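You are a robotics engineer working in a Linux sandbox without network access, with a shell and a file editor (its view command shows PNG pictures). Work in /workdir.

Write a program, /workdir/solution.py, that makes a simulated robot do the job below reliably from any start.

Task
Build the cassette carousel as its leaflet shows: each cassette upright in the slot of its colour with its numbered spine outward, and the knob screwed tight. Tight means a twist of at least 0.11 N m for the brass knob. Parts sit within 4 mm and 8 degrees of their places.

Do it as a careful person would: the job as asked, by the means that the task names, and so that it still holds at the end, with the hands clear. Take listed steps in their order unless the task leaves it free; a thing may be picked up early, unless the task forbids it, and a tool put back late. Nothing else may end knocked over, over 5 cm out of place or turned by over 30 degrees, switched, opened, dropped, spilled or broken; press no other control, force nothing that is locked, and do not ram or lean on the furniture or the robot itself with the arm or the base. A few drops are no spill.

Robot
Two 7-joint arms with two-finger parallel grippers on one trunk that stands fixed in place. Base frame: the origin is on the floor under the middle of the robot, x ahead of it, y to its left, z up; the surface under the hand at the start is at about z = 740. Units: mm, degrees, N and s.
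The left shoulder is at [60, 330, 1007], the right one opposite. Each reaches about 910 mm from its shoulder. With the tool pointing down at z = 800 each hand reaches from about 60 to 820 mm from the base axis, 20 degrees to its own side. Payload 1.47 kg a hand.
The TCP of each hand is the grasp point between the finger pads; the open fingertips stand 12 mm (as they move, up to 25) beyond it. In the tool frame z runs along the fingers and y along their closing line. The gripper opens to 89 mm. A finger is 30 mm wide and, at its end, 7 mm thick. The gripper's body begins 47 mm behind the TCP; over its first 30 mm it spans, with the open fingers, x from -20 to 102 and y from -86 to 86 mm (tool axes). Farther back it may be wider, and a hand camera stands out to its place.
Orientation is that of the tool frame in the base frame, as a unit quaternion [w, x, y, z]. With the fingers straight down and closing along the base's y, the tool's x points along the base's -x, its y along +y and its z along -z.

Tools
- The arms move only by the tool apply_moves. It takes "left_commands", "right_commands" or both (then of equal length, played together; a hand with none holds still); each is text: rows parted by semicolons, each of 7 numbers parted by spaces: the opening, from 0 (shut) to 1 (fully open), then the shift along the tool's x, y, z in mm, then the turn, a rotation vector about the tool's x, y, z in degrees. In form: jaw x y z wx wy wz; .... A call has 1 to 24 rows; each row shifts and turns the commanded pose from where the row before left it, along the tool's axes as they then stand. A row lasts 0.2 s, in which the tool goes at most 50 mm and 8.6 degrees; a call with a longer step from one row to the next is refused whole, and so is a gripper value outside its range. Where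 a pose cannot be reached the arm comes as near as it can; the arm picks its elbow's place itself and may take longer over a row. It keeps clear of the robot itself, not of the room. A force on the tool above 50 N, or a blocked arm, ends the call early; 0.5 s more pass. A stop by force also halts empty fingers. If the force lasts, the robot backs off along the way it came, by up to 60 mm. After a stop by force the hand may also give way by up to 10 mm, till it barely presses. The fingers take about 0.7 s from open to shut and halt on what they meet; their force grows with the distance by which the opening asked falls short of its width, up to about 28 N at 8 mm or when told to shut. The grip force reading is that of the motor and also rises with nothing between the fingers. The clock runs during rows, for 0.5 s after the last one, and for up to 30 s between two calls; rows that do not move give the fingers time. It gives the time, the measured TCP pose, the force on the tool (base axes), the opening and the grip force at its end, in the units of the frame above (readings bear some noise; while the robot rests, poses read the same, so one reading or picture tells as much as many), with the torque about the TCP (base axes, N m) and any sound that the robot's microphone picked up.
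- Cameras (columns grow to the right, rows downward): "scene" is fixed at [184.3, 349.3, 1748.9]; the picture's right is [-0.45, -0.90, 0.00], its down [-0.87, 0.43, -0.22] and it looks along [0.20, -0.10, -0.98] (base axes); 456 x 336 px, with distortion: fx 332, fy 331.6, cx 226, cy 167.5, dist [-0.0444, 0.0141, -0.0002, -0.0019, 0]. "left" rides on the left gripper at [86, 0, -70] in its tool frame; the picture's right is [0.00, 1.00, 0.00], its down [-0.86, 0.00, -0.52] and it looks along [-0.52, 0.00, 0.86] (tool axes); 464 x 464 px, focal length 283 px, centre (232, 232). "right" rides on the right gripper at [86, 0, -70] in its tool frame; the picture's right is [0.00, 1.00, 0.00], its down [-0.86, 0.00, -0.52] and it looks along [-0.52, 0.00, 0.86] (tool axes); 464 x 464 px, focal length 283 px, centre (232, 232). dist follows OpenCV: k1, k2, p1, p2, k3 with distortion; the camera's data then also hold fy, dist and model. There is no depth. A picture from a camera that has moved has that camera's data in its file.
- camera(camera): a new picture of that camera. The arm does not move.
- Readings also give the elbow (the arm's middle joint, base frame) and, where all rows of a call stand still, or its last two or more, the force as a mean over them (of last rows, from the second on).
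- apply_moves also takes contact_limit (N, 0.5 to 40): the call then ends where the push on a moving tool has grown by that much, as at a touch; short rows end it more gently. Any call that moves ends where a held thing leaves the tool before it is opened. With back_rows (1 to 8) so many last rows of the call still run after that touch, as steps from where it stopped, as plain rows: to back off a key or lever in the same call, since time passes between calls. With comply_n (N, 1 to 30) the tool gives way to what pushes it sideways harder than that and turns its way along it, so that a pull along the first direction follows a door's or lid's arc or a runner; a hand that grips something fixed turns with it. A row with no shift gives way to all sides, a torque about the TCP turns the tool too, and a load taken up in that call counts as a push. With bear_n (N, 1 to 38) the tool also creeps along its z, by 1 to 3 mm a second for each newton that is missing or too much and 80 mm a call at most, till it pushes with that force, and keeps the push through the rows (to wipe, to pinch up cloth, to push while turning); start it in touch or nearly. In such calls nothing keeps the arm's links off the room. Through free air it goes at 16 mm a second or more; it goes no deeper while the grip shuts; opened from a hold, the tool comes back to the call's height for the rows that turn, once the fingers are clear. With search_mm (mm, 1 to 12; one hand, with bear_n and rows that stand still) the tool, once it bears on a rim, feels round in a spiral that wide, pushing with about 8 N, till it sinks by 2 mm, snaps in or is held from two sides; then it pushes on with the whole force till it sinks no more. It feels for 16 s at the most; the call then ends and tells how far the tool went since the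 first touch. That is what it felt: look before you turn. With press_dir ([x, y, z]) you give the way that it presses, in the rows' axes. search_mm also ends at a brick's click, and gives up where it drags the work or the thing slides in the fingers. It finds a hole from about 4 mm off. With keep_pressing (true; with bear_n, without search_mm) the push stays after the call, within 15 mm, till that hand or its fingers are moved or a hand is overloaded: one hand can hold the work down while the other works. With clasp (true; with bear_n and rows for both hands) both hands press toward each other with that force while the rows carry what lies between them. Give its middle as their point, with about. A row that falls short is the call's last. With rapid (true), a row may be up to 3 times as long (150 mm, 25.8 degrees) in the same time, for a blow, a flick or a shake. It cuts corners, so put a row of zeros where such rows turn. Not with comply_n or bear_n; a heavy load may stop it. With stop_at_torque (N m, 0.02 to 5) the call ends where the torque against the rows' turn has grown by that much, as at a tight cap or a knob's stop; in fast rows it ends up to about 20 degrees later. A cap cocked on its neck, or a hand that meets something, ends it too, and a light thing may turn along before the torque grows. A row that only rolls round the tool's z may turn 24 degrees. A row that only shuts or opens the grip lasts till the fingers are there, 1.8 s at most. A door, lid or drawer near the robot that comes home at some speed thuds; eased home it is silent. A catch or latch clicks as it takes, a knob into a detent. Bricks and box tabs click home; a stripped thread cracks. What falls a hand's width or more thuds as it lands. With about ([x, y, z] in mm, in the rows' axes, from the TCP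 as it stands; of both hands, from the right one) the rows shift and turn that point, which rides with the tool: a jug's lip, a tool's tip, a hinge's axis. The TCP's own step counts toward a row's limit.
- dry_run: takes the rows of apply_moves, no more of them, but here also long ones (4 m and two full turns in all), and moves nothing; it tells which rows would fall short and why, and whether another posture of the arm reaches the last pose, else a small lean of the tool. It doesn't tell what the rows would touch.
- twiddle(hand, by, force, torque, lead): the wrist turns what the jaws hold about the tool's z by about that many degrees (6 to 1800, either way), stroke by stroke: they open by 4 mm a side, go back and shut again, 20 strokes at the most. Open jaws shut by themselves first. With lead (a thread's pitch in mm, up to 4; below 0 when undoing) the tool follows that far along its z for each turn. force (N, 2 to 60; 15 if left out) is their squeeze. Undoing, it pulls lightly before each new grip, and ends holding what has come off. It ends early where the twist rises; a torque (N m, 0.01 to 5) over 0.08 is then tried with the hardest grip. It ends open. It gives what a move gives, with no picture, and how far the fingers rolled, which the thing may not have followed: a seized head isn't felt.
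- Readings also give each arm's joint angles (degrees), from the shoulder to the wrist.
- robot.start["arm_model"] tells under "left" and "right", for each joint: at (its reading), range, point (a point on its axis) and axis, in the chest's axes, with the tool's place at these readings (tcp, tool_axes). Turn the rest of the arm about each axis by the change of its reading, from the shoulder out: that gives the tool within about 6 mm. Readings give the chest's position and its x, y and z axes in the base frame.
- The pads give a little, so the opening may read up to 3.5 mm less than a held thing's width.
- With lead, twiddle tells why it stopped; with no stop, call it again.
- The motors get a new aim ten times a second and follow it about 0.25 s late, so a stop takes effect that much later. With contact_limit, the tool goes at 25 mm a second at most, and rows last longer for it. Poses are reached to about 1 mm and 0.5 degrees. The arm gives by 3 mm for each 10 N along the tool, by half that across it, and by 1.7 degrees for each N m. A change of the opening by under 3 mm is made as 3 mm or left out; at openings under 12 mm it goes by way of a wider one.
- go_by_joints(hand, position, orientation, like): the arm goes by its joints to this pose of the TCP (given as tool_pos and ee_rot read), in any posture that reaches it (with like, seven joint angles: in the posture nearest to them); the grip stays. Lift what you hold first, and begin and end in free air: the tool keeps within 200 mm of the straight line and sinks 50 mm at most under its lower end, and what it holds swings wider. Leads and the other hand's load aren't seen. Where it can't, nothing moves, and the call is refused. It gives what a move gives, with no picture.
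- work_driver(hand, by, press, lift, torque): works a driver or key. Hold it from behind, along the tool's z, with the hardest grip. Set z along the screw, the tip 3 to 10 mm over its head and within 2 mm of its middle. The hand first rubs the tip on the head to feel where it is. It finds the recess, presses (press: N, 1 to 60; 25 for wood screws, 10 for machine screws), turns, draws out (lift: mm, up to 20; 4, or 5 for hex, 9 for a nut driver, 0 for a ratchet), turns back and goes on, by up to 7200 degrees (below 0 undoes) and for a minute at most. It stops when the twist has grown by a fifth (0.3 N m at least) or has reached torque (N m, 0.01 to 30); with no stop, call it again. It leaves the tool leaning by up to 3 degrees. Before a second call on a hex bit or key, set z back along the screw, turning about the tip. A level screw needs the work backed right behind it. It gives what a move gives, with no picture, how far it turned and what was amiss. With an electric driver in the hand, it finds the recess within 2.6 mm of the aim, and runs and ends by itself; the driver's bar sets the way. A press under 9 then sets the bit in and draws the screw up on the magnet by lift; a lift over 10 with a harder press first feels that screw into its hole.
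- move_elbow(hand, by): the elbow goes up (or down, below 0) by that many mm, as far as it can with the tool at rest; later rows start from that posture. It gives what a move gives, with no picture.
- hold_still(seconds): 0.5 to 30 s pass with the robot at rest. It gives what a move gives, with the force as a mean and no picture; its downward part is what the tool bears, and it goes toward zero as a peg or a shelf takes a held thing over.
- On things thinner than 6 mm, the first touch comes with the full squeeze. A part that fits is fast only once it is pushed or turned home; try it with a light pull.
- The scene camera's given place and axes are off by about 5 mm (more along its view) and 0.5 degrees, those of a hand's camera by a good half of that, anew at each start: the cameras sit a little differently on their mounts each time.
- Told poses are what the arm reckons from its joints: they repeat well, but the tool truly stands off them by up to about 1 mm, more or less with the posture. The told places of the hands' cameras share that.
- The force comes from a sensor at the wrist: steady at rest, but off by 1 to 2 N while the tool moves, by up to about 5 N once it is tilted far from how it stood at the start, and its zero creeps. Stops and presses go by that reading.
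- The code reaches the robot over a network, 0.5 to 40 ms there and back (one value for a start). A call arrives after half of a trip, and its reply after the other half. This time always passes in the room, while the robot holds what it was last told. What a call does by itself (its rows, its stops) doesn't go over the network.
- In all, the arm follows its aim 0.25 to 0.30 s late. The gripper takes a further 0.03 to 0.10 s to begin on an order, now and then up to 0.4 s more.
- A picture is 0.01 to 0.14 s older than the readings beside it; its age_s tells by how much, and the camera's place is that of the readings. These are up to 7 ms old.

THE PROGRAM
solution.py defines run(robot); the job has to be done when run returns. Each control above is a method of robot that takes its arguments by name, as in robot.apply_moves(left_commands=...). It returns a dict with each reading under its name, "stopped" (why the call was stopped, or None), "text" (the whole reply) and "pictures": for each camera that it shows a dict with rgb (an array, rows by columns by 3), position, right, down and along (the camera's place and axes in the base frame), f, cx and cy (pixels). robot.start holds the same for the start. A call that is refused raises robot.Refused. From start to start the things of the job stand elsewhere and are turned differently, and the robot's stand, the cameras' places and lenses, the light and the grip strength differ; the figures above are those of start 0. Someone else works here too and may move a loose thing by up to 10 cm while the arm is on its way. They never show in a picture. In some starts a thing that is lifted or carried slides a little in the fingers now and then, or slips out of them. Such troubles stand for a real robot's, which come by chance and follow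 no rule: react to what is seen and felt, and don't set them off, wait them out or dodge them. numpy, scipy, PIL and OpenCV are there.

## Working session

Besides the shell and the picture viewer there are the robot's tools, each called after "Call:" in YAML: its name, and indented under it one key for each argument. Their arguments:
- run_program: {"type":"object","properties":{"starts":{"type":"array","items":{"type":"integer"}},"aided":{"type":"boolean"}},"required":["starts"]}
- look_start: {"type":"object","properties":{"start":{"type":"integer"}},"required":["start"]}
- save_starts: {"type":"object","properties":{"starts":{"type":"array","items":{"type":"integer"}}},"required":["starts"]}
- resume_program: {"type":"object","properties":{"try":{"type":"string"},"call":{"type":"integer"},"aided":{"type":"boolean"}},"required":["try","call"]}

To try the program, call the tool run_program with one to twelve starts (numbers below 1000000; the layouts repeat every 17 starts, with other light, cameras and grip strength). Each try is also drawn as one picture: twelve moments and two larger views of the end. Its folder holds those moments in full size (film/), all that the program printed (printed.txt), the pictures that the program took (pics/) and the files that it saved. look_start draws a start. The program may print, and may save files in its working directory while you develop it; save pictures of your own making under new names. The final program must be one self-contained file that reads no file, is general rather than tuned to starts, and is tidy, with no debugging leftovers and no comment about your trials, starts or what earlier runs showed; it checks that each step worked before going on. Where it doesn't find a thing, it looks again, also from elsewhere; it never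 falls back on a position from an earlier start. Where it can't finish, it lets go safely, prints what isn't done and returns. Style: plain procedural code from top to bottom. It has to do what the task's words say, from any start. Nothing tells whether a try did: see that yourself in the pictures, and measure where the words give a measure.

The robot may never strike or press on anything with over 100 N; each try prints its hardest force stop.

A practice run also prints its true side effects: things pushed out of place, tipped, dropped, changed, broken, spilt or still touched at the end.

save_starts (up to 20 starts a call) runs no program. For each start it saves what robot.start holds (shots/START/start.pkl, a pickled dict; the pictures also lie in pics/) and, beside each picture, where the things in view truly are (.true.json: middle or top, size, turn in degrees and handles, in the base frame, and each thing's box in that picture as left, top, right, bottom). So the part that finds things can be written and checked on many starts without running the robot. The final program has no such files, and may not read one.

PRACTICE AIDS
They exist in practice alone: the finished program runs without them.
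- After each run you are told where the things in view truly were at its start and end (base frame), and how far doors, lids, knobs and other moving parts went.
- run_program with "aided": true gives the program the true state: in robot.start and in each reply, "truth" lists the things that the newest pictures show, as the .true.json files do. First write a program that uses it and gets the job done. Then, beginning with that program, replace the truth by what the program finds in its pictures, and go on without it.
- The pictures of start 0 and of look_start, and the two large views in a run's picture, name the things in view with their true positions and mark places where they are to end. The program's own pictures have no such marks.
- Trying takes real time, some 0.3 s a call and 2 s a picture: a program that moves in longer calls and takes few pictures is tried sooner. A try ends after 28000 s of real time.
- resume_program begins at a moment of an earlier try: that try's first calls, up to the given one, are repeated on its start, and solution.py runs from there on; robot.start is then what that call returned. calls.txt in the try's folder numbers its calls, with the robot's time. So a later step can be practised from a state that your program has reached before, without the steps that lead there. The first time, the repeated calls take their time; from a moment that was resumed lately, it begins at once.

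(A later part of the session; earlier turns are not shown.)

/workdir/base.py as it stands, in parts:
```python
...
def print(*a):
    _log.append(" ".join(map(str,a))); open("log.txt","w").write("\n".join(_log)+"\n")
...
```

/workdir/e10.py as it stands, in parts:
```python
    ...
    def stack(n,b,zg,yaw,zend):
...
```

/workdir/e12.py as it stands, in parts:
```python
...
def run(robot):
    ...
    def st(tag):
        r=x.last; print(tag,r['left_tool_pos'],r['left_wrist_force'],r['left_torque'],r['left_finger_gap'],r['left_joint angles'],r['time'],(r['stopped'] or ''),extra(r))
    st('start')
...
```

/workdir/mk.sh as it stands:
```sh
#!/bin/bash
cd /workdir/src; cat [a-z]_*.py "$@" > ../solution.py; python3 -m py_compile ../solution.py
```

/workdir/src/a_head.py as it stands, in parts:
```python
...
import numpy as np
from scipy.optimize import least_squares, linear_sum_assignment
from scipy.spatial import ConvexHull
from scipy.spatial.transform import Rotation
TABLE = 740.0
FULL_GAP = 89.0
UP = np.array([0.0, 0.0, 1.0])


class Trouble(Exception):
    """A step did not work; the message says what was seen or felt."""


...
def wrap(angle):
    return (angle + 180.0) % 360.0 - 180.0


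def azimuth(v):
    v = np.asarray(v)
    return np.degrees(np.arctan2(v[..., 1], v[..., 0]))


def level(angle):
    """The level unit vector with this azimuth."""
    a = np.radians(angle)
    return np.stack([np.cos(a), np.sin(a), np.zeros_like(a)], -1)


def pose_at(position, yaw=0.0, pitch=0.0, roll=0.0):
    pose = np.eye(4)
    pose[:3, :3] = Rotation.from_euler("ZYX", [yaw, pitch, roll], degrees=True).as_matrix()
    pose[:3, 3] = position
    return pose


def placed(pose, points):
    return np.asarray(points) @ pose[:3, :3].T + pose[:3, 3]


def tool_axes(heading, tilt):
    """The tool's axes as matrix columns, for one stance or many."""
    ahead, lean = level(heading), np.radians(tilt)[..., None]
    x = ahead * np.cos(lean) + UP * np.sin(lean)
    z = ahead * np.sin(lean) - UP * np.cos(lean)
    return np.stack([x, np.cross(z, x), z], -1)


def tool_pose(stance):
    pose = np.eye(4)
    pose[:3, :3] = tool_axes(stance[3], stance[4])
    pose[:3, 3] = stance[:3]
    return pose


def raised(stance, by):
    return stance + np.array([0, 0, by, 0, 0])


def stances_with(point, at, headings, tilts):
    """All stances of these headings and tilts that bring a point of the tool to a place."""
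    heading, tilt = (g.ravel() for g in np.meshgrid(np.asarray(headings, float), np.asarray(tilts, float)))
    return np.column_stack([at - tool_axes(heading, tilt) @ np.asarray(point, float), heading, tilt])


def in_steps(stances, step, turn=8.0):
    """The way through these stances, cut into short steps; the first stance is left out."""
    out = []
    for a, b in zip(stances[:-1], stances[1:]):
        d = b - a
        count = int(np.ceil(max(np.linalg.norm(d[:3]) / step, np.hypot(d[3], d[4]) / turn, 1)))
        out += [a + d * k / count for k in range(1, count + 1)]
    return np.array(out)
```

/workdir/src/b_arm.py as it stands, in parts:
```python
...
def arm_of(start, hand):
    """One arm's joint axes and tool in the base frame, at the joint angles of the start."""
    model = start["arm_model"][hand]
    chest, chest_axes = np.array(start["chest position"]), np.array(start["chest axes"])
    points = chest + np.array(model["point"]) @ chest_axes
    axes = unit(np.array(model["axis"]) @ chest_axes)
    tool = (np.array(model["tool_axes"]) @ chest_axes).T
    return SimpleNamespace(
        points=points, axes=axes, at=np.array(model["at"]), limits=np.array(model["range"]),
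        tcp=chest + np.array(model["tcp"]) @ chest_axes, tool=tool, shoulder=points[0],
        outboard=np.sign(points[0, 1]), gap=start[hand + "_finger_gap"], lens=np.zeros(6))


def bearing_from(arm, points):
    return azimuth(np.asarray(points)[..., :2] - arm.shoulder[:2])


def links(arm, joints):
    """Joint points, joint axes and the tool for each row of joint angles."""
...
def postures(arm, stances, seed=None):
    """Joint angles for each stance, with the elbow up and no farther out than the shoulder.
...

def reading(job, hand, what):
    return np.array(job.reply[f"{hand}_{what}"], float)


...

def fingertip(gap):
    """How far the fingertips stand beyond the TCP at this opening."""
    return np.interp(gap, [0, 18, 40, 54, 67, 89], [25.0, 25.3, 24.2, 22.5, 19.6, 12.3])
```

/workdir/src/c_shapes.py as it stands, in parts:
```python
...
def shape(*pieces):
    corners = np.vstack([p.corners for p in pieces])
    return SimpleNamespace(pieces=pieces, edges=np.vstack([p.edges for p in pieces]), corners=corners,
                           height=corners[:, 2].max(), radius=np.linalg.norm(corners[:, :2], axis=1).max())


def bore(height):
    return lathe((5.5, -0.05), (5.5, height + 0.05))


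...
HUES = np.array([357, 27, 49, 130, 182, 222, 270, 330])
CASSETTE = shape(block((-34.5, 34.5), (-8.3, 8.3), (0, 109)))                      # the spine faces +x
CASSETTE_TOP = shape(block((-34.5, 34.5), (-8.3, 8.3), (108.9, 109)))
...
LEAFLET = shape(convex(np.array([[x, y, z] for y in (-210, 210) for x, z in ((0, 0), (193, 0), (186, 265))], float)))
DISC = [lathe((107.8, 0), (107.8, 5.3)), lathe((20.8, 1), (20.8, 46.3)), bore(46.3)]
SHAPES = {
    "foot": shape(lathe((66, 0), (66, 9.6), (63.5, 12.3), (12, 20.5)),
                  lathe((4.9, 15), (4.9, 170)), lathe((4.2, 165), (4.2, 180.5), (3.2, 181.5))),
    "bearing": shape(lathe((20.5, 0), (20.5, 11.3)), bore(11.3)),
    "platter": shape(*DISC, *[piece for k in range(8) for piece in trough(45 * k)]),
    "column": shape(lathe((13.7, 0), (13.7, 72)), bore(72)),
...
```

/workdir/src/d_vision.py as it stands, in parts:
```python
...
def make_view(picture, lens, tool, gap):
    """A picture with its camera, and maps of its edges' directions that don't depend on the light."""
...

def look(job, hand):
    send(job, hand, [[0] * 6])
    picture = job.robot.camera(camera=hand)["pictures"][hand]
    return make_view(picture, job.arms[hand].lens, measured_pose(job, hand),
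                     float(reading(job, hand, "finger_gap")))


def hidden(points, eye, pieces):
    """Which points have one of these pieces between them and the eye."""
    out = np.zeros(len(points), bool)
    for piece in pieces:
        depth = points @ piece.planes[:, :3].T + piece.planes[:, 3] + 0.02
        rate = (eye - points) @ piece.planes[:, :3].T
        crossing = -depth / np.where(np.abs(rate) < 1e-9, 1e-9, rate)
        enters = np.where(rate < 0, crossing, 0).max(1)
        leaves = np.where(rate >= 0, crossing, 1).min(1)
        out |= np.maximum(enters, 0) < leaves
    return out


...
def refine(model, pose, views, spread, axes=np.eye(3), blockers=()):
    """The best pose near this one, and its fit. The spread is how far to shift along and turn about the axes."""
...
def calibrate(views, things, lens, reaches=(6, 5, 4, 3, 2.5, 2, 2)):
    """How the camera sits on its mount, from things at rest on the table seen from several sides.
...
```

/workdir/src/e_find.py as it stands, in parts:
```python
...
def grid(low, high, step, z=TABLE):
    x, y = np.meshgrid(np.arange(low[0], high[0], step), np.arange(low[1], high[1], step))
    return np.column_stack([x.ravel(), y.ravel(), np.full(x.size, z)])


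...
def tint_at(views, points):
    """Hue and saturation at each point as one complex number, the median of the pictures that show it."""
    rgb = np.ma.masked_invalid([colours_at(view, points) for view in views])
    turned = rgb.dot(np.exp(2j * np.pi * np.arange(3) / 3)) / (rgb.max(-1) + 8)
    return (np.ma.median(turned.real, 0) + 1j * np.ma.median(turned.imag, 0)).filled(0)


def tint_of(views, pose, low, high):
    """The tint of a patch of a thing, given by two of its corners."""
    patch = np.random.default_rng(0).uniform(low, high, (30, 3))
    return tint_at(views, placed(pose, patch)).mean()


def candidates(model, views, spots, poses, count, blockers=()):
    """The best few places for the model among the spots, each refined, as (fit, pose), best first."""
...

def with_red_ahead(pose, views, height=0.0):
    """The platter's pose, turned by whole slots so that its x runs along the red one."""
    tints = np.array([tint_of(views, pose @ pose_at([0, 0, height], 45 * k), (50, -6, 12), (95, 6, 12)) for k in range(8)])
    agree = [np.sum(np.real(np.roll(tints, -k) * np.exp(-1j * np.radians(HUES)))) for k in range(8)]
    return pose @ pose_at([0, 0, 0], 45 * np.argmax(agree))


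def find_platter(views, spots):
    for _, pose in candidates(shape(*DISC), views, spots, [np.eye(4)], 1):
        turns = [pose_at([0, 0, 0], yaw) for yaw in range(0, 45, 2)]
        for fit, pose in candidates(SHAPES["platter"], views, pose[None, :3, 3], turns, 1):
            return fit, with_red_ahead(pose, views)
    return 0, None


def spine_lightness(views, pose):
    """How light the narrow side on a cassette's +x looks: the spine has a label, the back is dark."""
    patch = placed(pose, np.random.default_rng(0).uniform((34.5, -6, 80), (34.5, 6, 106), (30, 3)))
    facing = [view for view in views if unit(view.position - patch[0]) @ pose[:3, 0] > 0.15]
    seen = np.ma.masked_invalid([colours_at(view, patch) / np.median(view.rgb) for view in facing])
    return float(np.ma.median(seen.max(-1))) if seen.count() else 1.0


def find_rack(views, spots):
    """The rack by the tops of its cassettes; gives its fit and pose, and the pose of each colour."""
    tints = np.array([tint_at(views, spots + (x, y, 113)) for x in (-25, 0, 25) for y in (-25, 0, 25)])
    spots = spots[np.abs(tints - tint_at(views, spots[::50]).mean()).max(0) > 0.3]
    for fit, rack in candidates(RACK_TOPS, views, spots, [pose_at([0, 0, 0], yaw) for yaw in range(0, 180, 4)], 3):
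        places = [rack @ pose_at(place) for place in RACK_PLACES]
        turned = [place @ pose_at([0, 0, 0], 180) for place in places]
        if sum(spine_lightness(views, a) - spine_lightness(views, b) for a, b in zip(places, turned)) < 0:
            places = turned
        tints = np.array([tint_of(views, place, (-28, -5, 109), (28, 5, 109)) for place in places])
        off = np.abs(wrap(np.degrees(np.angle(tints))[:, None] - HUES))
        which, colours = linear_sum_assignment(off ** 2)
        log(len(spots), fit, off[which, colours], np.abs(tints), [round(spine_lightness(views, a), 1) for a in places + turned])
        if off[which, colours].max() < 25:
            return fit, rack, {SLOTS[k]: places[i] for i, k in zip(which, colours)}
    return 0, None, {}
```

```bash
cd /workdir; python3 - <<'E'
s=open('src/a_head.py').read()
s=s.replace("from scipy.optimize import least_squares, linear_sum_assignment","from scipy.optimize import linear_sum_assignment")
s=s.replace('''        d = b - a
''','''        d = b - a
        d[3] = wrap(d[3])
''')
s=s.replace('''def in_steps(''','''def swung(stances, axis, angle):
    """The stances turned about an upright axis."""
    out = np.array(stances, float)
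    out[..., :3] = placed(pose_at(axis, angle), out[..., :3] - axis)
    out[..., 3] += angle
    return out


def apart(pose, other):
    return np.linalg.norm(pose[:3, 3] - other[:3, 3])


def lean_of(pose):
    return np.degrees(np.arccos(np.clip(pose[2, 2], -1, 1)))


def in_steps(''')
s=s.replace('UP = np.array([0.0, 0.0, 1.0])','UP = np.array([0.0, 0.0, 1.0])\nALL_ROUND = np.arange(0, 360, 10)\nCAMERA = np.array([86.0, 0.0, -70.0])              # in the tool frame\nSIGHT = np.array([-0.516, 0.0, 0.857])')
s=s.replace('''class Trouble(Exception):
    """A step did not work; the message says what was seen or felt."""
''','''class Trouble(Exception):
    """A step did not work; the message says what was seen or felt."""
''')
open('src/a_head.py','w').write(s)
s=open('src/b_arm.py').read()
s=s.replace('''        outboard=np.sign(points[0, 1]), gap=start[hand + "_finger_gap"], lens=np.zeros(6))''','''        hand=hand, outboard=np.sign(points[0, 1]), gap=start[hand + "_finger_gap"])''')
s=s[:s.index('def reading(')]+'''def fingertip(gap):
    """How far the fingertips stand beyond the TCP at this opening."""
    return np.interp(gap, [0, 18, 40, 54, 67, 89], [25.0, 25.3, 24.2, 22.5, 19.6, 12.3])


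def reading(job, what):
    return np.array(job.reply[f"{job.arm.hand}_{what}"], float)


def measured_pose(job):
    w, x, y, z = reading(job, "ee_rot")
    pose = np.eye(4)
    pose[:3, :3] = Rotation.from_quat([x, y, z, w]).as_matrix()
    pose[:3, 3] = reading(job, "tool_pos")
    return pose


def stance_now(job):
    pose = measured_pose(job)
    return np.array([*pose[:3, 3], azimuth(pose[:3, 1]) + 90, np.degrees(np.arctan2(pose[2, 0], -pose[2, 2]))])


def call(job, control, **arguments):
    """Use one of the robot's controls; gives the reason why it stopped early, or None."""
    try:
        job.reply = getattr(job.robot, control)(**arguments)
    except job.robot.Refused as refusal:
        raise Trouble(f"a move was refused: {refusal}") from None
    trace(job, control, arguments)
    if job.held and reading(job, "finger_gap") < job.width - 7:
        name, job.held = job.held, None
        job.poses[name] = measured_pose(job) @ job.grip
        job.lost.add(name)
        raise Trouble(f"the {name} left the fingers")
    return job.reply["stopped"]


def send(job, rows, **options):
    """Play rows of shifts and turns in the tool's axes."""
    jaw = job.arm.gap / FULL_GAP
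    for first in range(0, len(rows), 24):
        text = "; ".join(" ".join(f"{v:.3f}" for v in (jaw, *row)) for row in rows[first:first + 24])
        stopped = call(job, "apply_moves", **{job.arm.hand + "_commands": text}, **options)
        if stopped:
            return stopped
    return None


def shift(job, by, step, **options):
    """Shift the hand by so much in the base frame, in rows of this length."""
    count = max(int(np.ceil(np.linalg.norm(by) / step)), 1)
    return send(job, [[*np.asarray(by) @ measured_pose(job)[:3, :3] / count, 0, 0, 0]] * count, **options)


def follow(job, stances, step=30.0, **options):
    """Go through the stances in straight lines, from where the hand is measured to be."""
    rows, last = [], measured_pose(job)
    for stance in in_steps([stance_now(job), *stances], step, turn=7.0):
        pose = tool_pose(stance)
        change = np.linalg.inv(last) @ pose
        turn = Rotation.from_matrix(change[:3, :3]).as_rotvec(degrees=True)
        parts = int(np.ceil(max(np.linalg.norm(turn), 1e-6) / 8.4))
        rows += [[*change[:3, 3] / parts, *turn / parts]] * parts
        last = pose
    return send(job, rows, **options)


def go(job, stance, step=30.0, **options):
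    """Go straight to a stance through free air."""
    stopped = follow(job, [stance], step, **options)
    if stopped or np.linalg.norm(stance_now(job)[:3] - stance[:3]) > 8:
        raise Trouble(f"the hand didn't get where it should: {stopped or 'out of reach'}")


def swing_to(job, joints):
    chain = links(job.arm, joints[None])
    x, y, z, w = Rotation.from_matrix(chain.tool[0]).as_quat().tolist()
    stopped = call(job, "go_by_joints", hand=job.arm.hand, position=chain.tcp[0].tolist(),
                   orientation=[w, x, y, z], like=joints.tolist())
    if stopped:
        raise Trouble(f"the arm was stopped on its way: {stopped}")


def set_gap(job, gap):
    if gap != job.arm.gap:
        job.arm.gap = gap
        send(job, [[0] * 6])
'''
open('src/b_arm.py','w').write(s)
s=open('src/c_shapes.py').read()
s=s.replace('''def bore(''','''def moved_piece(piece, pose):
    normals = piece.planes[:, :3] @ pose[:3, :3].T
    edges = piece.edges @ pose[:3, :3].T
    edges[:, 0] += pose[:3, 3]
    return SimpleNamespace(planes=np.column_stack([normals, piece.planes[:, 3] - normals @ pose[:3, 3]]),
                           edges=edges, corners=placed(pose, piece.corners))


def bore(''')
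s+='''
# Where each part belongs on the carousel, whose x runs along the red slot.
SEATS = {
    **{name: pose_at([0, 0, z]) for name, z in
       (("foot", 0), ("bearing", 20.5), ("platter", 32), ("column", 78), ("crown", 150), ("knob", 170))},
    **{colour: pose_at(level(45 * k) * 66 + 37 * UP, 45 * k) for k, colour in enumerate(SLOTS)}}
ORDER = ["foot", "bearing", "platter", "column", "green", "yellow", "orange", "red",
         "pink", "purple", "blue", "teal", "crown", "knob"]
STUD_TOP, SHOULDER, SLOT_LIP = TABLE + 182, TABLE + 170, TABLE + 53

# How wide each part is where it's gripped, and how far above its underside the fingers end.
GRIPS = {"foot": (9.8, 150), "bearing": (41, 1.5), "platter": (41.6, 27.7), "column": (27.4, 50),
         "crown": (39.6, 7.5), "knob": (31.6, 10.5), **{colour: (16.6, 82) for colour in SLOTS}}


def shape_of(job, name):
    """A part's shape; the foot's takes in what has been put on its spindle."""
    if name != "foot":
        return SHAPES[name]
    return shape(*[moved_piece(piece, SEATS[part]) for part in {"foot", *job.built} - set(SLOTS)
                   for piece in SHAPES[part].pieces])


def pose_of(job, name):
    if name == job.held:
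        return measured_pose(job) @ job.grip
    return job.poses["foot"] @ SEATS[name] if name in job.built else job.poses[name]
'''
s=s.replace('''for part in {"foot", *job.built} - set(SLOTS)
                   for piece in SHAPES[part].pieces])''','''for part in ["foot", *job.built[1:]] if part not in SLOTS
                   for piece in SHAPES[part].pieces])''')
open('src/c_shapes.py','w').write(s)
s=open('src/d_vision.py').read()
i=s.index('def look('); j=s.index('def hidden(')
s=s[:i]+'''def look(job):
    send(job, [[0] * 6])
    picture = job.robot.camera(camera=job.arm.hand)["pictures"][job.arm.hand]
    keep(job, picture)
    return make_view(picture, job.lens, measured_pose(job), float(reading(job, "finger_gap")))


'''+s[j:]
open('src/d_vision.py','w').write(s)
s=open('src/e_find.py').read()
i=s.index('def with_red_ahead'); j=s.index('def find_platter')
s=s[:i]+'''def with_red_ahead(pose, views, lift=0.0, filled=()):
    """A pose on the platter's axis, turned by whole slots so that its x runs along the red one."""
    tints = [[tint_of(views, pose @ pose_at(lift * UP, 45 * k), (50, -6, z), (95, 6, z)) for k in range(8)] for z in (12, 114)]
    agree = [sum(np.real(tints[colour in filled][(k + i) % 8] * np.exp(-1j * np.radians(HUES[i])))
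                 for i, colour in enumerate(SLOTS)) for k in range(8)]
    agree[0] += 0.3
    return pose @ pose_at([0, 0, 0], 45 * np.argmax(agree))


'''+s[j:]
s=s.replace('''    tints = np.array([tint_at(views, spots + (x, y, 113)) for x in (-25, 0, 25) for y in (-25, 0, 25)])
    spots = spots[np.abs(tints - tint_at(views, spots[::50]).mean()).max(0) > 0.3]
''','''    vivid = spots[np.abs(tint_at(views, spots + 113 * UP) - tint_at(views, spots[::50]).mean()) > 0.3]
    crowd = KDTree(vivid).query_ball_point(spots, 100, return_length=True)
    spots = spots[crowd > 0.75 * crowd.max()]
''')
s=s.replace('''        log(len(spots), fit, off[which, colours], np.abs(tints), [round(spine_lightness(views, a), 1) for a in places + turned])
''','''        log("rack", len(spots), fit, off[which, colours], [round(spine_lightness(views, a), 1) for a in places])
''')
s=s.replace("return fit, rack, {SLOTS","return rack, {SLOTS").replace("return 0, None, {}","return None, {}").replace("gives its fit and pose, and","gives its pose, and")
open('src/e_find.py','w').write(s)
s=open('src/a_head.py').read().replace("import ConvexHull","import ConvexHull, Delaunay, KDTree"); open('src/a_head.py','w').write(s)
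E
cat > src/f_room.py <<'E'

# ---------------------------------------------------------------- room to move
# What stands on the table is taken as upright prisms with rounded corners:
# rows of x, y, yaw, half length, half width, rounding and top.

TABLE_TOP = [0, 0, 0, 5000, 5000, 0, TABLE]


def prisms_of(model, pose):
    rows = []
    for piece in model.pieces:
        corners = placed(pose, piece.corners)
        plan = cv2.convexHull(corners[:, :2].astype(np.float32))
        (x, y), (length, width), yaw = cv2.minAreaRect(plan)
        rounding = min(length, width) / 2 * (cv2.contourArea(plan) < 0.82 * length * width)
        rows.append([x, y, yaw, length / 2 - rounding, width / 2 - rounding, rounding, corners[:, 2].max()])
    return rows


def fixtures(leaflet, rack, platter, shoulder):
    """What stays put: the leaflet, the rack, the wall beside it, the arm's base and the other kit."""
    steps = [[*placed(leaflet, [97 + 15.5 * k, 0, 0])[:2], azimuth(leaflet[:3, 0]), 97 - 15.5 * k, 210, 0, TABLE + 44.2 * (k + 1)]
             for k in range(6)]
    return [*steps,
            [*rack[:2, 3], azimuth(rack[:3, 0]), 98, 90, 0, TABLE + 28],
            [0, rack[1, 3] + 189 + 1000, 0, 5000, 1000, 0, 3000],
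            [*shoulder[:2], 0, 0, 0, 70, shoulder[2]],
            [0, platter[1, 3] - 140 - 1000, 0, 5000, 1000, 0, TABLE + 185]]


def obstacles(job, without=()):
    names = [name for name in job.poses if name not in (job.held, *without, *job.lost)]
    return np.array([*job.fixtures, *[row for name in names for row in prisms_of(SHAPES[name], pose_of(job, name))]])


def plan_distance(points, prisms):
    """From each point to each prism, seen from above."""
    x, y = points[..., 0, None] - prisms[:, 0], points[..., 1, None] - prisms[:, 1]
    cos, sin = np.cos(np.radians(prisms[:, 2])), np.sin(np.radians(prisms[:, 2]))
    along, across = np.abs(x * cos + y * sin) - prisms[:, 3], np.abs(y * cos - x * sin) - prisms[:, 4]
    return outside(along, across) - prisms[:, 5]


def outside(a, b):
    return np.hypot(np.maximum(a, 0), np.maximum(b, 0)) + np.minimum(np.maximum(a, b), 0)


def finger_balls(gap):
    """Balls that fill the fingers, as rows of x, y, z and radius in the tool frame."""
    return np.array([[x * (15 - r), side * (gap / 2 + r), fingertip(gap) - depth, r] for side in (-1, 1) for x in (-1, 0, 1)
                     for depth, r in ((3.5, 3.5), (11, 4.5), (21, 6), (33, 6))])


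def body_balls(gap):
    knuckles = [[0, side * (gap / 2 + y), z, r] for side in (-1, 1) for y, z, r in ((10, -24, 14), (18, -40, 14), (27, -58, 15))]
    return np.array([*knuckles, [0, -28, -69, 22], [0, 0, -69, 22], [0, 28, -69, 22], [0, -20, -110, 32], [0, 20, -110, 32],
                     [0, 0, -150, 48], [0, 0, -200, 45], [0, 0, -250, 45], [0, 0, -290, 48],
                     [-38, 0, -102, 24], [92, 0, -80, 25], [62, 0, -104, 16]], float)


def on_tool(chain, balls):
    centres = chain.tcp[:, None] + balls[:, :3] @ chain.tool.transpose(0, 2, 1)
    return np.concatenate([centres, np.broadcast_to(balls[:, 3:], (*centres.shape[:2], 1))], -1)


def arm_balls(chain, gap):
    """Balls that fill the hand's body and the forearm, for each posture."""
    elbow, wrist = chain.points[:, 3:4], chain.points[:, 5:6]
    centres = np.hstack([elbow + (wrist - elbow) * np.linspace(0, 1, 6)[:, None], elbow + 70 * chain.axes[:, 3:4]])
    return np.hstack([on_tool(chain, body_balls(gap)), np.dstack([centres, np.full(centres.shape[:2], 55)])])


def clearance(balls, prisms, wider=0.0):
    """For each set of balls, the least distance to each prism."""
    balls, prisms = balls.astype(np.float32), prisms.astype(np.float32)
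    return (outside(plan_distance(balls, prisms) - wider, balls[..., 2:3] - prisms[:, 6]) - balls[..., 3:]).min(1)


def crowding(distances, margin):
    return np.sum(np.maximum(1 - distances / margin, 0) ** 2, -1)


def choose(job, ways, gap, prisms, liking=0.0, beside=()):
    """The best of these ways that the arm can go, or None.

    A way is a few stances. It must keep clear of the prisms throughout, and at
    its first stance also of those beside it.
    """
    worth, joints = np.zeros(len(ways)) + liking, None
    least = np.full(len(ways), 15.0)
    for k in range(ways.shape[1]):
        joints, room = postures(job.arm, ways[:, k], joints)
        keep = room > 0
        ways, joints, worth, least = ways[keep], joints[keep], worth[keep], np.minimum(least, room)[keep]
        if not len(ways):
            return None
        chain, around = links(job.arm, joints), np.vstack([prisms, TABLE_TOP, *(beside if k == 0 else ())])
        fingers = clearance(on_tool(chain, finger_balls(gap)), around)
        body = clearance(arm_balls(chain, gap), around)
        worth -= 10 * crowding(fingers, 8) + 25 * crowding(body, 25)
        worth -= 0.04 * np.abs(joints - reading(job, "joint angles")).max(1) * (k == 0)
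        keep = (fingers.min(1) > 0) & (body.min(1) > 3)
        ways, joints, worth, least = ways[keep], joints[keep], worth[keep], least[keep]
        if not len(ways):
            return None
    return ways[np.argmax(worth + least)]


def with_lift(stances, by):
    return np.stack([stances, raised(stances, by)], 1)


def rising(arm, stance, heights, seed=None):
    """Stances and postures straight above this stance, at these heights or as near as the arm gets."""
    stances = np.tile(stance, (len(heights), 1))
    stances[:, 2] = np.maximum(heights, stance[2])
    if seed is None:
        seed = postures(arm, stance[None])[0][0]
    joints, room = postures(arm, stances, np.tile(seed, (len(heights), 1)))
    last = np.maximum(np.cumsum(np.cumprod(room > -6)) - 1, 0)
    return stances[last], joints[last]


def along_joints(route, step):
    pairs = zip(route[:-1], route[1:])
    return np.vstack([np.linspace(a, b, int(np.abs((b - a) / [1, 1, 1, 1, 1.5, 1.5, 2]).max() / step) + 2)[1:] for a, b in pairs])


def travel(job, goal):
    """Go up as far as is needed, over to the goal by the joints, and down to it."""
    arm, now, prisms = job.arm, stance_now(job), np.vstack([obstacles(job), TABLE_TOP])
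    heights = np.arange(min(now[2], goal[2]), max(now[2], goal[2], TABLE + 380) + 1, 20)
    ups, firsts = rising(arm, now, heights, reading(job, "joint angles"))
    _, lasts = rising(arm, goal, heights)
    middle = arm.shoulder + 430 * level(-25 * arm.outboard)
    _, middles = rising(arm, np.array([*middle[:2], heights[0], -25 * arm.outboard, 0]), heights)
    load = finger_balls(max(arm.gap, job.width * bool(job.held)))
    if job.held:
        points = placed(job.grip, SHAPES[job.held].edges[:, 0])
        points = points[::len(points) // 150 + 1]
        load = np.vstack([load, np.column_stack([points, np.full(len(points), 2)])])
    best = (np.inf,)
    for height, up, first, last, between in zip(heights, ups, firsts, lasts, middles):
        for via in ([], [np.append(between[:6], first[6]), np.append(between[:6], last[6])]):
            cost = 0.05 * (height - heights[0]) + 4 * len(via)
            if cost < best[0]:
                chain = links(arm, np.vstack([first, along_joints([first, *via, last], 2.0)]))
                balls = np.hstack([on_tool(chain, load), arm_balls(chain, arm.gap)])
                near = prisms[plan_distance(chain.tcp, prisms).min(0) < 350]
                cost += 100 * crowding(clearance(balls, near, wider=25).min(0), 20)
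                if cost < best[0]:
                    best = (cost, up, [*via, last], clearance(balls, near).min())
    cost, up, route, least = best
    log("  travel", now, "to", goal, "up", up[2], "via", len(route) - 1, "cost", cost, "least", least)
    if least < 0:
        raise Trouble("there is no free way for the hand")
    if up[2] > now[2] + 2:
        go(job, up)
    for joints in along_joints([reading(job, "joint angles"), *route], 35.0):
        swing_to(job, joints)
    go(job, goal)


def look_at(job, spot, distance, side=0.0):
    """A picture of a spot from above, taken with the camera about this far round from the arm's line."""
    options = stances_with(CAMERA + distance * SIGHT, spot, ALL_ROUND, [0, 10, 20, 30, 40])
    off = np.abs(wrap(options[:, 3] - bearing_from(job.arm, spot) - side))
    way = choose(job, options[:, None], job.arm.gap, obstacles(job), -0.5 * off - 0.5 * np.abs(options[:, 4] - 25))
    if way is None:
        return []
    travel(job, way[0])
    return [look(job)]
E
cat > src/g_watch.py <<'E'

# ---------------------------------------------------------------- keeping track of the parts

SURE, LIKELY = 0.8, 0.5        # how well an outline has to fit a picture
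TABLE_LOW, TABLE_HIGH = (160, -270), (960, 640)
VIEWPOINTS = [(400, 380, 110, 25), (660, 380, 25, 31), (680, 130, 0, 31),
              (640, -110, -20, 31), (400, -90, -100, 25), (380, 140, -30, 20)]


def blockers_for(job, name):
    """What may hide the thing from the camera."""
    own = {name, *(set(job.built) - set(SLOTS) if name == "foot" else ())}
    others = [(SHAPES[other], pose_of(job, other)) for other in job.poses if other not in own | job.lost]
    here = job.poses[name][:3, 3] if name in job.poses else None
    return [(model, pose) for model, pose in others if here is None or np.linalg.norm(pose[:2, 3] - here[:2]) < 130 + model.radius]


def vacant(job, spots, name):
    """The spots where no other thing stands."""
    without = [name, *(job.built if name == "foot" else ())]
    return spots[plan_distance(spots, obstacles(job, without)).min(1) > GRIPS[name][0] / 2 - 8]


def overview(job, offset=(0, 0)):
    """Pictures of the whole of this side of the table, from above everything on it."""
    views = []
    for x, y, side, tilt in VIEWPOINTS:
        spot = np.array([x + offset[0], y + offset[1], TABLE])
        stance = stances_with(CAMERA + 400 * SIGHT, spot, [bearing_from(job.arm, spot) + side], [tilt])
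        swing_to(job, postures(job.arm, stance)[0][0])
        views.append(look(job))
    return views


def look_round(job, spot):
    """Pictures from three sides of a spot, with the fingers straight down."""
    outward = bearing_from(job.arm, spot)
    reach = min(np.linalg.norm((spot - job.arm.shoulder)[:2]), 610)
    place = job.arm.shoulder[:2] + reach * level(outward)[:2]
    views = []
    for height, side in ((300, -125), (260, -125), (260, 0), (260, 125), (300, 125)):
        stance = np.array([*place, TABLE + height, outward + side, 0])
        if height > 260 and not views:
            swing_to(job, postures(job.arm, stance[None])[0][0])
        elif height > 260:
            go(job, stance)
        else:
            follow(job, [stance])
            views.append(look(job))
    return views


def find_all(job, views):
    """Find the parts in these pictures; gives the name of the first that is missing, if any."""
    coarse, fine = grid(TABLE_LOW, TABLE_HIGH, 5), grid(TABLE_LOW, TABLE_HIGH, 3)
    fit, platter = find_platter(views, coarse)
    if fit < 0.4:
        return "platter"
    fit, foot = (candidates(SHAPES["foot"], views, coarse, [np.eye(4)], 2) or [(0, None)])[0]
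    if fit < 0.35:
        return "foot"
    views += look_round(job, foot[:3, 3])
    things = [[SHAPES["platter"], platter], [SHAPES["foot"], foot]]
    job.lens = calibrate(views, things, job.lens)
    job.poses = {"platter": things[0][1], "foot": things[1][1]}
    rack, cassettes = find_rack(views, coarse)
    if rack is None:
        return "cassettes"
    job.poses.update(cassettes)
    behind = grid((rack[0, 3] + 60, -100), (TABLE_HIGH[0] + 60, 500), 5)
    fit, leaflet = candidates(LEAFLET, views, behind, [pose_at([0, 0, 0], yaw) for yaw in range(-12, 13, 2)], 3)[0]
    log("leaflet", fit, leaflet[:3, 3], azimuth(leaflet[:3, 0]))
    job.fixtures = fixtures(leaflet, rack, job.poses["platter"], job.arm.shoulder)
    for name in ("crown", "column", "bearing", "knob"):
        found = candidates(SHAPES[name], views, vacant(job, fine, name), [np.eye(4)], 4, blockers_for(job, name))
        log(name, [(round(fit, 2), np.round(pose[:2, 3]).tolist()) for fit, pose in found])
        if not found or found[0][0] < LIKELY:
            return name
        job.poses[name] = found[0][1]
    things = [[CASSETTE_TOP if name in SLOTS else SHAPES[name], pose] for name, pose in job.poses.items()]
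    job.lens = calibrate(views, things, job.lens, (2.5, 2, 2))
    for name, (_, pose) in zip(job.poses, things):
        job.poses[name] = pose_at([*pose[:2, 3], TABLE + 4 * (name in SLOTS)], azimuth(pose[:3, 0]))
    job.table = Delaunay([pose[:2, 3] for pose in job.poses.values()])
    log("lens", job.lens)
    return None


def survey(job):
    set_gap(job, FULL_GAP)
    go(job, raised(stance_now(job), max(TABLE + 320 - stance_now(job)[2], 0)))
    for offset in ((0, 0), (-40, -50), (30, 20)):
        missing = find_all(job, overview(job, offset))
        if not missing:
            return
    raise Trouble(f"the {missing} can't be found")


def refit(job, name, views):
    """How well a thing fits these pictures where it is thought to be, and its pose there."""
    turns = name in SLOTS or name == "platter" or name == "foot" and "platter" in job.built
    return refine(shape_of(job, name), job.poses[name], views, [2, 2, 0, 0, 0, 2 * turns], blockers=blockers_for(job, name))


def seek(job, name, views, reach):
    """The best fit and pose of an upright thing within this reach of where it was."""
    was, model = job.poses[name], shape_of(job, name)
    spots = grid(was[:2, 3] - reach, was[:2, 3] + reach, 3, TABLE)
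    blockers = blockers_for(job, name)
    if name in SLOTS:
        turns = [pose_at([0, 0, z], azimuth(was[:3, 0]) + yaw) for yaw in range(-90, 90, 10) for z in (0, 4)]
        found = candidates(CASSETTE_TOP, views, spots, turns, 10, blockers)
        hue = HUES[SLOTS.index(name)]
        found = [(fit, pose) for fit, pose in found
                 if abs(wrap(np.degrees(np.angle(tint_of(views, pose, (-28, -5, 109), (28, 5, 109)))) - hue)) < 14]
    elif name == "platter" or name == "foot" and "platter" in job.built:
        lift = SEATS["platter"][2, 3] * (name == "foot")
        disc = shape(*[moved_piece(piece, pose_at(lift * UP)) for piece in DISC])
        turns = [pose_at([0, 0, 0], azimuth(was[:3, 0]) + yaw) for yaw in range(-22, 23, 2)]
        found = [pair for _, pose in candidates(disc, views, vacant(job, spots, name), [np.eye(4)], 2, blockers)
                 for pair in candidates(model, views, pose[None, :3, 3], turns, 1, blockers)]
        found = [(fit, with_red_ahead(pose, views, lift, job.built)) for fit, pose in found]
    else:
        found = candidates(model, views, vacant(job, spots, name), [np.eye(4)], 4, blockers)
    return max(found, key=lambda pair: pair[0], default=(0, was))


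def relocate(job, name):
    """Look at a thing till it is seen at rest. Tells whether it and the hand are still where they were."""
    was, hand_was, view = job.poses[name], measured_pose(job), None
    for attempt in range(8):
        last, view = job.poses[name], look(job)
        fit, pose = refit(job, name, [view])
        if fit < SURE:
            fit, pose = max((fit + 0.05, pose), seek(job, name, [view], 130), key=lambda pair: pair[0])
        log("  relocate", name, fit, pose[:3, 3], azimuth(pose[:3, 0]), "moved", (pose - last)[:2, 3])
        if fit < LIKELY:
            views = [view for side in (-70, 70) for view in look_at(job, last[:3, 3], 330, side)]
            fit, pose = seek(job, name, views, 130 + 40 * attempt)
            log("  seek", name, fit, pose[:3, 3])
        if fit >= LIKELY:
            job.poses[name] = pose
            if apart(pose, last) < 3:
                return apart(pose, was) < 8 and apart(measured_pose(job), hand_was) < 5, view
    raise Trouble(f"the {name} isn't to be seen at rest")


def check_grip(job, view):
    """Follow the held part if it has slid or swung between the fingers."""
    model, pose = SHAPES[job.held], view.tool @ job.grip
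    still, _ = refine(model, pose, [view], [0.2, 0.2, 0.2, 0, 0.2, 0], view.tool[:3, :3])[::-1]
    slid, fit = refine(model, pose, [view], [3, 0.3, 4, 0, 4, 0], view.tool[:3, :3])
    change = np.linalg.inv(view.tool) @ slid
    log("  grip", job.held, still, fit, (change - job.grip)[:3, 3], lean_of(np.linalg.inv(job.grip) @ change))
    if fit > 1.2 * still + 0.03:
        job.grip = change
    if fit < 0.35:
        raise Trouble(f"the {job.held} doesn't sit in the fingers as it did")
E
cat > src/h_hands.py <<'E'

# ---------------------------------------------------------------- taking and setting down

SMALL_TILTS = [0, 10, 20, 30, 40, -10, -20, -30]
PROBES = [(0, 0), (0, 2), (0, -2), (2, 1), (-2, -1), (2, -1), (-2, 1), (0, 4), (0, -4), (4, 0), (-4, 0)]


def open_gap(name):
    return GRIPS[name][0] + 15


def grasps(name, pose, headings, tilts):
    """Stances that take an upright part, with the fingers' lowest corner at its grip height."""
    width, low = GRIPS[name]
    stances = stances_with([0, 0, 0], pose[:3, 3], headings, tilts)
    lean, tip = np.radians(stances[:, 4]), fingertip(width)
    on_axis = np.column_stack([np.interp(stances[:, 4], [-35, 0, 25], [5, 0, -8]), 0 * lean, 0 * lean + tip - 6])
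    stances[:, :2] -= np.einsum("nij,nj->ni", tool_axes(stances[:, 3], stances[:, 4]), on_axis)[:, :2]
    stances[:, 2] += low + tip * np.cos(lean) + 15 * np.abs(np.sin(lean))
    return stances


def headings_for(name, pose):
    """A cassette is taken by its faces with the camera at its back, a round part from any side."""
    return [azimuth(pose[:3, 0]) + 180] if name in SLOTS else ALL_ROUND


def plan_grasp(job, name, tilts, extra=()):
    options = grasps(name, job.poses[name], headings_for(name, job.poses[name]), tilts)
    liking = -0.8 * np.abs(options[:, 4] - tilts[0])
    way = choose(job, with_lift(options, 40 if name == "foot" else 130), open_gap(name), np.vstack([obstacles(job), *extra]), liking)
    return None if way is None else way[0]


def pick(job, name, tilts):
    """Look at a part from just above it, and take it."""
    width, low = GRIPS[name]
    set_gap(job, open_gap(name))
    for _ in range(4):
        stance = plan_grasp(job, name, tilts)
        if stance is None:
            raise Trouble(f"the hand can't get at the {name}")
        above = SHAPES[name].height - low + 25
        travel(job, raised(stance, above + 25))
        if relocate(job, name)[0]:
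            break
    else:
        raise Trouble(f"the {name} doesn't stay put")
    pose = job.poses[name]
    stance = grasps(name, pose, headings_for(name, pose) if name in SLOTS else [stance[3]], [stance[4]])[0]
    go(job, raised(stance, above - 15))
    go(job, raised(stance, 6), 5, contact_limit=5)
    go(job, stance, 2, contact_limit=5)
    set_gap(job, 0)
    gap = reading(job, "finger_gap")
    view = look(job)
    fit, pose = refine(SHAPES[name], pose, [view], [1.5, 1.5, 0, 0, 0, 0], blockers=blockers_for(job, name))
    grip = np.linalg.inv(view.tool) @ pose
    log("  picked", name, stance, "gap", gap, "fit", fit, "grip", grip[:3, 3], "moved", (pose - job.poses[name])[:2, 3])
    if not width - 5 < gap < width + 2:
        set_gap(job, open_gap(name))
        raise Trouble(f"the fingers didn't close on the {name} as they should")
    job.held, job.width, job.grip = name, width, grip
    go(job, raised(stance_now(job), 12), 4)


def holding_at(job, pose, headings=None):
    """Stances that hold the part upright at this pose, turned as the pose says unless headings are given."""
    tilt = np.degrees(np.arctan2(job.grip[0, 2], -job.grip[2, 2]))
    if headings is None:
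        headings = [azimuth(pose[:3, 0]) - azimuth(tool_axes(0.0, tilt) @ job.grip[:3, 0])]
    return stances_with(job.grip[:3, 3], pose[:3, 3], headings, [tilt])


def sink(job, seat, entry):
    """Lower the held part till it bears, slowly at the entry and at the seat, giving way sideways.

    Gives the height of its underside.
    """
    rest = reading(job, "wrist_force")
    for _ in range(40):
        height, force = pose_of(job, job.held)[2, 3], reading(job, "wrist_force") - rest
        gliding = seat + 7 < height < entry - 16
        log("    sink", height, force)
        if force[2] > (10 if gliding else 3) or height < seat - 4:
            break
        way = min(25, height - seat - 4) if gliding else 8
        shift(job, [*0.1 * force[:2], -way], 5 if gliding else 1, contact_limit=6 if gliding else 4)
    return height


def let_go(job, rise):
    name, pose = job.held, pose_of(job, job.held)
    job.held, job.poses[name] = None, pose
    set_gap(job, open_gap(name))
    go(job, raised(stance_now(job), rise), 15)


def set_down(job, spot):
    """Stand the held part on the table."""
    name = job.held
    way = choose(job, with_lift(holding_at(job, pose_at(spot), ALL_ROUND), 60), open_gap(name), obstacles(job))
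    if way is None:
        raise Trouble(f"the {name} can't be set down")
    travel(job, raised(way[0], 15))
    go(job, raised(way[0], 6), 5, contact_limit=4)
    sink(job, TABLE, TABLE + 6)
    let_go(job, SHAPES[name].height - GRIPS[name][1] + 20)
    job.poses[name] = pose_at([*job.poses[name][:2, 3], TABLE], azimuth(job.poses[name][:3, 0]))


def finished_bulk(job):
    return [*job.poses["foot"][:2, 3], 0, 0, 0, 108, TABLE + 146]


def free_spot(job, name):
    """A spot near the part, well within reach, where there's room round it and will be."""
    spots = grid(TABLE_LOW, TABLE_HIGH, 10)
    reach = np.linalg.norm((spots - job.arm.shoulder)[:, :2], axis=1)
    spots = spots[(job.table.find_simplex(spots[:, :2]) >= 0) & (reach > 280) & (reach < 640)]
    room = plan_distance(spots, np.vstack([obstacles(job, [name]), finished_bulk(job)])).min(1) - SHAPES[name].radius
    return spots[np.argmax(np.minimum(room, 55) - 0.03 * np.linalg.norm((spots - pose_of(job, name)[:3, 3])[:, :2], axis=1))]


def move_aside(job, name):
    pick(job, name, SMALL_TILTS)
    set_down(job, free_spot(job, name))


def put_in(job):
    """Bring the held part to its seat on the carousel; the hand still holds it there."""
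    name = job.held
    entry = SLOT_LIP if name in SLOTS else STUD_TOP
    seat = {"bearing": SHOULDER, "knob": STUD_TOP - 5}.get(name, TABLE + SEATS[name][2, 3])
    heading, probes = None, list(PROBES)

    def stances_at(height, probe=(0, 0), headings=None):
        pose = job.poses["foot"] @ SEATS[name] @ pose_at([*probe, 0])
        pose[2, 3] = height
        return holding_at(job, pose, None if name in SLOTS else headings)

    for _ in range(len(PROBES) + 4):
        if heading is None:
            way = choose(job, with_lift(stances_at(seat, headings=ALL_ROUND), entry + 30 - seat), open_gap(name), obstacles(job))
            if way is None:
                raise Trouble(f"the hand can't get at the place of the {name}")
            heading = way[0, 3]
            travel(job, stances_at(STUD_TOP - 15 if name in SLOTS else entry + 25, headings=[heading])[0])
            if name in SLOTS:
                if not relocate(job, "foot")[0]:
                    heading = None
                    continue
                go(job, stances_at(STUD_TOP - 20)[0])
                go(job, stances_at(entry + 20)[0], 15)
        stayed, view = relocate(job, "foot") if name != "platter" else (True, look(job))
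        check_grip(job, view)
        if not stayed:
            heading = None
            continue
        for height in (entry + 12, entry + 5):
            go(job, stances_at(height, probes[0], [heading])[0], 4, contact_limit=4)
        log("  aim", name, (pose_of(job, name) - job.poses["foot"] @ SEATS[name])[:2, 3], probes[0])
        height = sink(job, seat, entry)
        if seat - 4 <= height < seat + (2.5 if name == "knob" else 4):
            return
        go(job, raised(stance_now(job), entry + 20 - height), 10)
        probes.pop(0)
        if height < seat or not probes:
            break
    raise Trouble(f"the {name} doesn't go into its place")
E
cat > src/i_job.py <<'E'

# ---------------------------------------------------------------- the leaflet's steps

def stand_foot(job):
    """See that the foot stands within easy reach with room for the platter, and the small parts out of its way."""
    for _ in range(4):
        here = job.poses["foot"][:3, 3]
        spots = np.vstack([here, grid(here[:2] - 160, here[:2] + 160, 5)])
        reach = np.linalg.norm((spots - job.arm.shoulder)[:, :2], axis=1)
        for_platter = plan_distance(spots, np.vstack([job.fixtures[:6], job.fixtures[7:], *[
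            prisms_of(CASSETTE, job.poses[colour]) for colour in SLOTS]])).min(1) - 108
        for_foot = plan_distance(spots, obstacles(job, ["foot"])).min(1) - 66
        spare = np.min([for_platter - 12, 678 - reach, reach - 330], axis=0)
        log("foot", here, "spare", spare[0], for_platter[0], reach[0], for_foot[0])
        if spare[0] > 0:
            break
        worth = np.minimum(spare, 6) + np.minimum(for_foot - 8, 0) - 0.1 * np.linalg.norm(spots - here, axis=1)
        worth[job.table.find_simplex(spots[:, :2]) < 0] -= 100
        pick(job, "foot", [0, 10, 20, 30, 40])
        set_down(job, spots[np.argmax(worth)])
        relocate(job, "foot")
    for name in ("column", "crown", "knob"):
        if plan_grasp(job, name, [0] if name == "knob" else SMALL_TILTS, [finished_bulk(job)]) is None:
            move_aside(job, name)
    job.built.append("foot")


def press_down(job, point, bottom, stop):
    """Push the bearing down with both fingertips till their point is at the bottom or the push is too hard."""
    go(job, stance_now(job))
    rest = reading(job, "wrist_force")
    for _ in range(60):
        height, force = placed(measured_pose(job), point)[2], reading(job, "wrist_force") - rest
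        log("    press", height, force)
        if height < bottom or force[2] > stop:
            break
        near_end = height < TABLE + SEATS["platter"][2, 3] + 9
        shift(job, [*0.1 * force[:2], -2 if near_end else -8 if force[2] < 30 else -4], 5)
    return height


def seat_bearing(job):
    """The bearing is a tight fit: the fingertips press it down, astride the spindle."""
    set_gap(job, 18)
    seated = TABLE + SEATS["platter"][2, 3]
    for tilts, point, top, bottom in (([0], [0, 0, 25.3], STUD_TOP + 6, STUD_TOP - 55),
                                      ([-42, -46], [14, 0, 24.5], STUD_TOP - 45, seated - 3)):
        for _ in range(4):
            axis = job.poses["foot"][:3, 3] * [1, 1, 0]
            options = stances_with(point, axis + max(bottom, seated) * UP, ALL_ROUND, tilts)
            way = choose(job, with_lift(options, STUD_TOP + 25 - bottom), 18, obstacles(job, ["bearing"]))
            if way is None:
                raise Trouble("the hand can't get at the bearing to press it")
            travel(job, way[1])
            if relocate(job, "foot")[0]:
                break
        axis = job.poses["foot"][:3, 3] * [1, 1, 0]
        for height in (STUD_TOP + 12, top):
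            go(job, stances_with(point, axis + height * UP, way[0, 3:4], way[0, 4:])[0], 5, contact_limit=5)
        height = press_down(job, point, bottom, 42)
        job.poses["bearing"] = pose_at(axis + (height - 11.3) * UP)
        go(job, raised(stance_now(job), STUD_TOP + 25 - height), 20)
    if abs(height - seated) > 3:
        raise Trouble("the bearing doesn't go all the way down")


def turn_platter(job, angle):
    """Turn the platter by a slot or a cassette that the open fingers take between them."""
    for _ in range(4):
        foot, ways, gaps = job.poses["foot"], [], []
        for colour in SLOTS:
            width, radius, low = (16.6, 72, 127) if colour in job.built else (23.6, 80, 43)
            outward = azimuth((foot @ SEATS[colour])[:3, 0])
            place = foot[:3, 3] + radius * level(outward) + (low + 4) * UP
            starts = stances_with([0, 0, fingertip(width)], place, [outward, outward + 180], [0, 12, -12])
            ends = swung(starts, foot[:3, 3], angle)
            ways.append(np.stack([starts, raised(starts, 60), swung(starts, foot[:3, 3], angle / 2), ends, raised(ends, 60)], 1))
            gaps.append(width + 5)
        on_carousel = obstacles(job, [name for name in job.poses if name not in job.built])[len(job.fixtures):]
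        found = [(way, gap) for gap in sorted(set(gaps)) for way in [choose(
            job, np.vstack([w for w, g in zip(ways, gaps) if g == gap]), gap, obstacles(job, job.built), beside=on_carousel)]
            if way is not None]
        if not found:
            raise Trouble("the hand can't get at the platter to turn it")
        way, gap = found[0]
        set_gap(job, gap)
        travel(job, way[1])
        if relocate(job, "foot")[0]:
            break
    axis = job.poses["foot"][:3, 3]
    start = swung(way[0], foot[:3, 3], azimuth(job.poses["foot"][:3, 0]) - azimuth(foot[:3, 0]))
    start[:3] += axis - foot[:3, 3]
    go(job, raised(start, 28))
    go(job, start, 4, contact_limit=4)
    follow(job, [swung(start, axis, part) for part in np.linspace(0, angle, int(abs(angle) / 3) + 2)[1:]], contact_limit=10)
    job.poses["foot"] = job.poses["foot"] @ pose_at([0, 0, 0], stance_now(job)[3] - start[3])
    go(job, raised(stance_now(job), 60), 15)
    relocate(job, "foot")


def tilt_for(job, colour, turn=0.0):
    """The least tilt that serves both to take a cassette and to put it in, with the platter turned so far."""
    was = job.poses["foot"]
    job.poses["foot"] = was @ pose_at([0, 0, 0], turn)
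    seat, prisms = job.poses["foot"] @ SEATS[colour], obstacles(job)
    job.poses["foot"] = was
    for tilt in (0, 10, 20, 30, -10):
        ways = with_lift(grasps(colour, seat, headings_for(colour, seat) + np.array([-6, 6]), [tilt]), STUD_TOP - 15 - seat[2, 3])
        if all(choose(job, way[None], open_gap(colour), prisms) is not None for way in ways) and plan_grasp(job, colour, [tilt]) is not None:
            return tilt
    return None


def take_cassette(job, colour):
    for _ in range(8):
        tilt = tilt_for(job, colour)
        if tilt is not None:
            return pick(job, colour, [tilt])
        slot = azimuth((job.poses["foot"] @ SEATS[colour])[:3, 0])
        turn_platter(job, np.clip(wrap(bearing_from(job.arm, job.poses["foot"][:3, 3]) + 200 - slot), -50, 50))
    raise Trouble(f"the {colour} cassette can't be brought to its slot")


def tighten_knob(job):
    for _ in range(10):
        job.held = None
        call(job, "twiddle", hand=job.arm.hand, by=720, force=15, torque=0.2, lead=1.25)
        height = (measured_pose(job) @ job.grip)[2, 3]
        log("  twiddle", height, job.reply["stopped"], job.reply["text"][-400:])
        if "rose to the torque" in job.reply["text"]:
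            break
    job.arm.gap = None
    set_gap(job, open_gap("knob"))
    go(job, raised(stance_now(job), 45), 15)


def fit_part(job, name):
    if name == "foot":
        return stand_foot(job)
    if job.held != name:
        if name in SLOTS:
            take_cassette(job, name)
        else:
            pick(job, name, {"platter": [-35, -40, -45], "knob": [0]}.get(name, SMALL_TILTS))
    put_in(job)
    if name == "knob":
        tighten_knob(job)
    else:
        let_go(job, {"bearing": 25, "platter": 150, "column": 75}.get(name, 50))
    if name == "bearing":
        seat_bearing(job)
    if name == "platter":
        job.poses["foot"] = pose_at(job.poses["foot"][:3, 3], azimuth(job.poses["platter"][:3, 0]))
    job.built.append(name)


def park(job):
    """Raise the arm and take it to its own side."""
    now = stance_now(job)
    goal = np.array([440, 400 * job.arm.outboard, TABLE + 360, now[3], 0])
    goal[3] += wrap(bearing_from(job.arm, goal) - bearing_from(job.arm, now))
    follow(job, [raised(now, goal[2] - now[2]), goal], 40)


def run(robot):
    job = SimpleNamespace(robot=robot, reply=robot.start, arm=arm_of(robot.start, "right"), lens=np.zeros(6),
                          poses={}, built=[], lost=set(), fixtures=[], held=None, width=0.0, grip=None)
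    try:
        park(job)
        job.arm = arm_of(robot.start, "left")
        survey(job)
        for name in ORDER:
            log("==", name, job.reply["time"])
            fit_part(job, name)
    except Trouble as trouble:
        print(f"Stopped: {trouble}. Not done: {', '.join(name for name in ORDER if name not in job.built)}.")
        log("STOPPED", trouble)
E
cat > src/dev_log.py <<'E'


import pickle, time
_t0 = time.time()
def log(*a):
    open("log.txt", "a").write(" ".join(np.array2string(np.round(np.asarray(v, float), 2 if np.abs(v).max() < 3 else 1), max_line_width=300, suppress_small=True) if isinstance(v, (np.ndarray, float, np.floating)) else str(v) for v in a) + "\n")
_n = [0, 0]
def _things(reply):
    t = reply.get('truth'); return t['things'] if isinstance(t, dict) else t
def _short(n): return n.replace('carousel ', '').replace('brass ', '').split()[0]
_cam = {}
def keep(job, picture):
    p = dict(picture); rgb = p.pop('rgb')
    p['png'] = cv2.imencode('.png', rgb)[1].tobytes(); p['tag'] = ''; p['cam'] = job.arm.hand
    p['read'] = {k: v for k, v in job.reply.items() if k not in ('pictures', 'text', 'truth', 'arm_model')}
    p['truth'] = _things(_cam['last']); p['job'] = {k: getattr(job, k) for k in ('lens', 'poses', 'built', 'lost', 'fixtures', 'held', 'width', 'grip')}
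    pickle.dump(p, open('p%03d.pkl' % _n[0], 'wb'))
    tr = [f"{_short(a['name'])} {a['centre']} y{a['yaw']} t{a['tilt']} z{a['foot_top_z']}" for a in p['truth'] or [] if _short(a['name']) in (job.held, 'foot')]
    log('  pic', _n[0], 'call', _n[1], *tr); _n[0] += 1; _n[1] += 1
def trace(job, control, arguments):
    _n[1] += 1
    r = job.reply
    if r['stopped']: log('    !', control, 'call', _n[1], r['stopped'][:100], reading(job, 'wrist_force'))
    for line in r['text'].splitlines():
        if 'sound' in line.lower() or 'microphone' in line.lower(): log('    SOUND', line[:150])
    open('trace.txt', 'a').write(f"{_n[1]} {r['time']} {time.time() - _t0:.0f} {control} {reading(job, 'tool_pos')} {reading(job, 'wrist_force')} gap {reading(job, 'finger_gap')} J {reading(job, 'joint angles')}\n")
_run = run
def run(robot):
    camera = robot.camera
    def spy(**k):
        _cam['last'] = camera(**k); return _cam['last']
    class R:
        Refused = robot.Refused; start = robot.start; camera = staticmethod(spy)
        def __getattr__(s, n): return getattr(robot, n)
    try: _run(R())
    except Exception:
        import traceback; log(traceback.format_exc()); print(traceback.format_exc()[-600:])
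E
./mk.sh dev_log.py; wc solution.py
```

```text
 1363  8236 65517 solution.py
```

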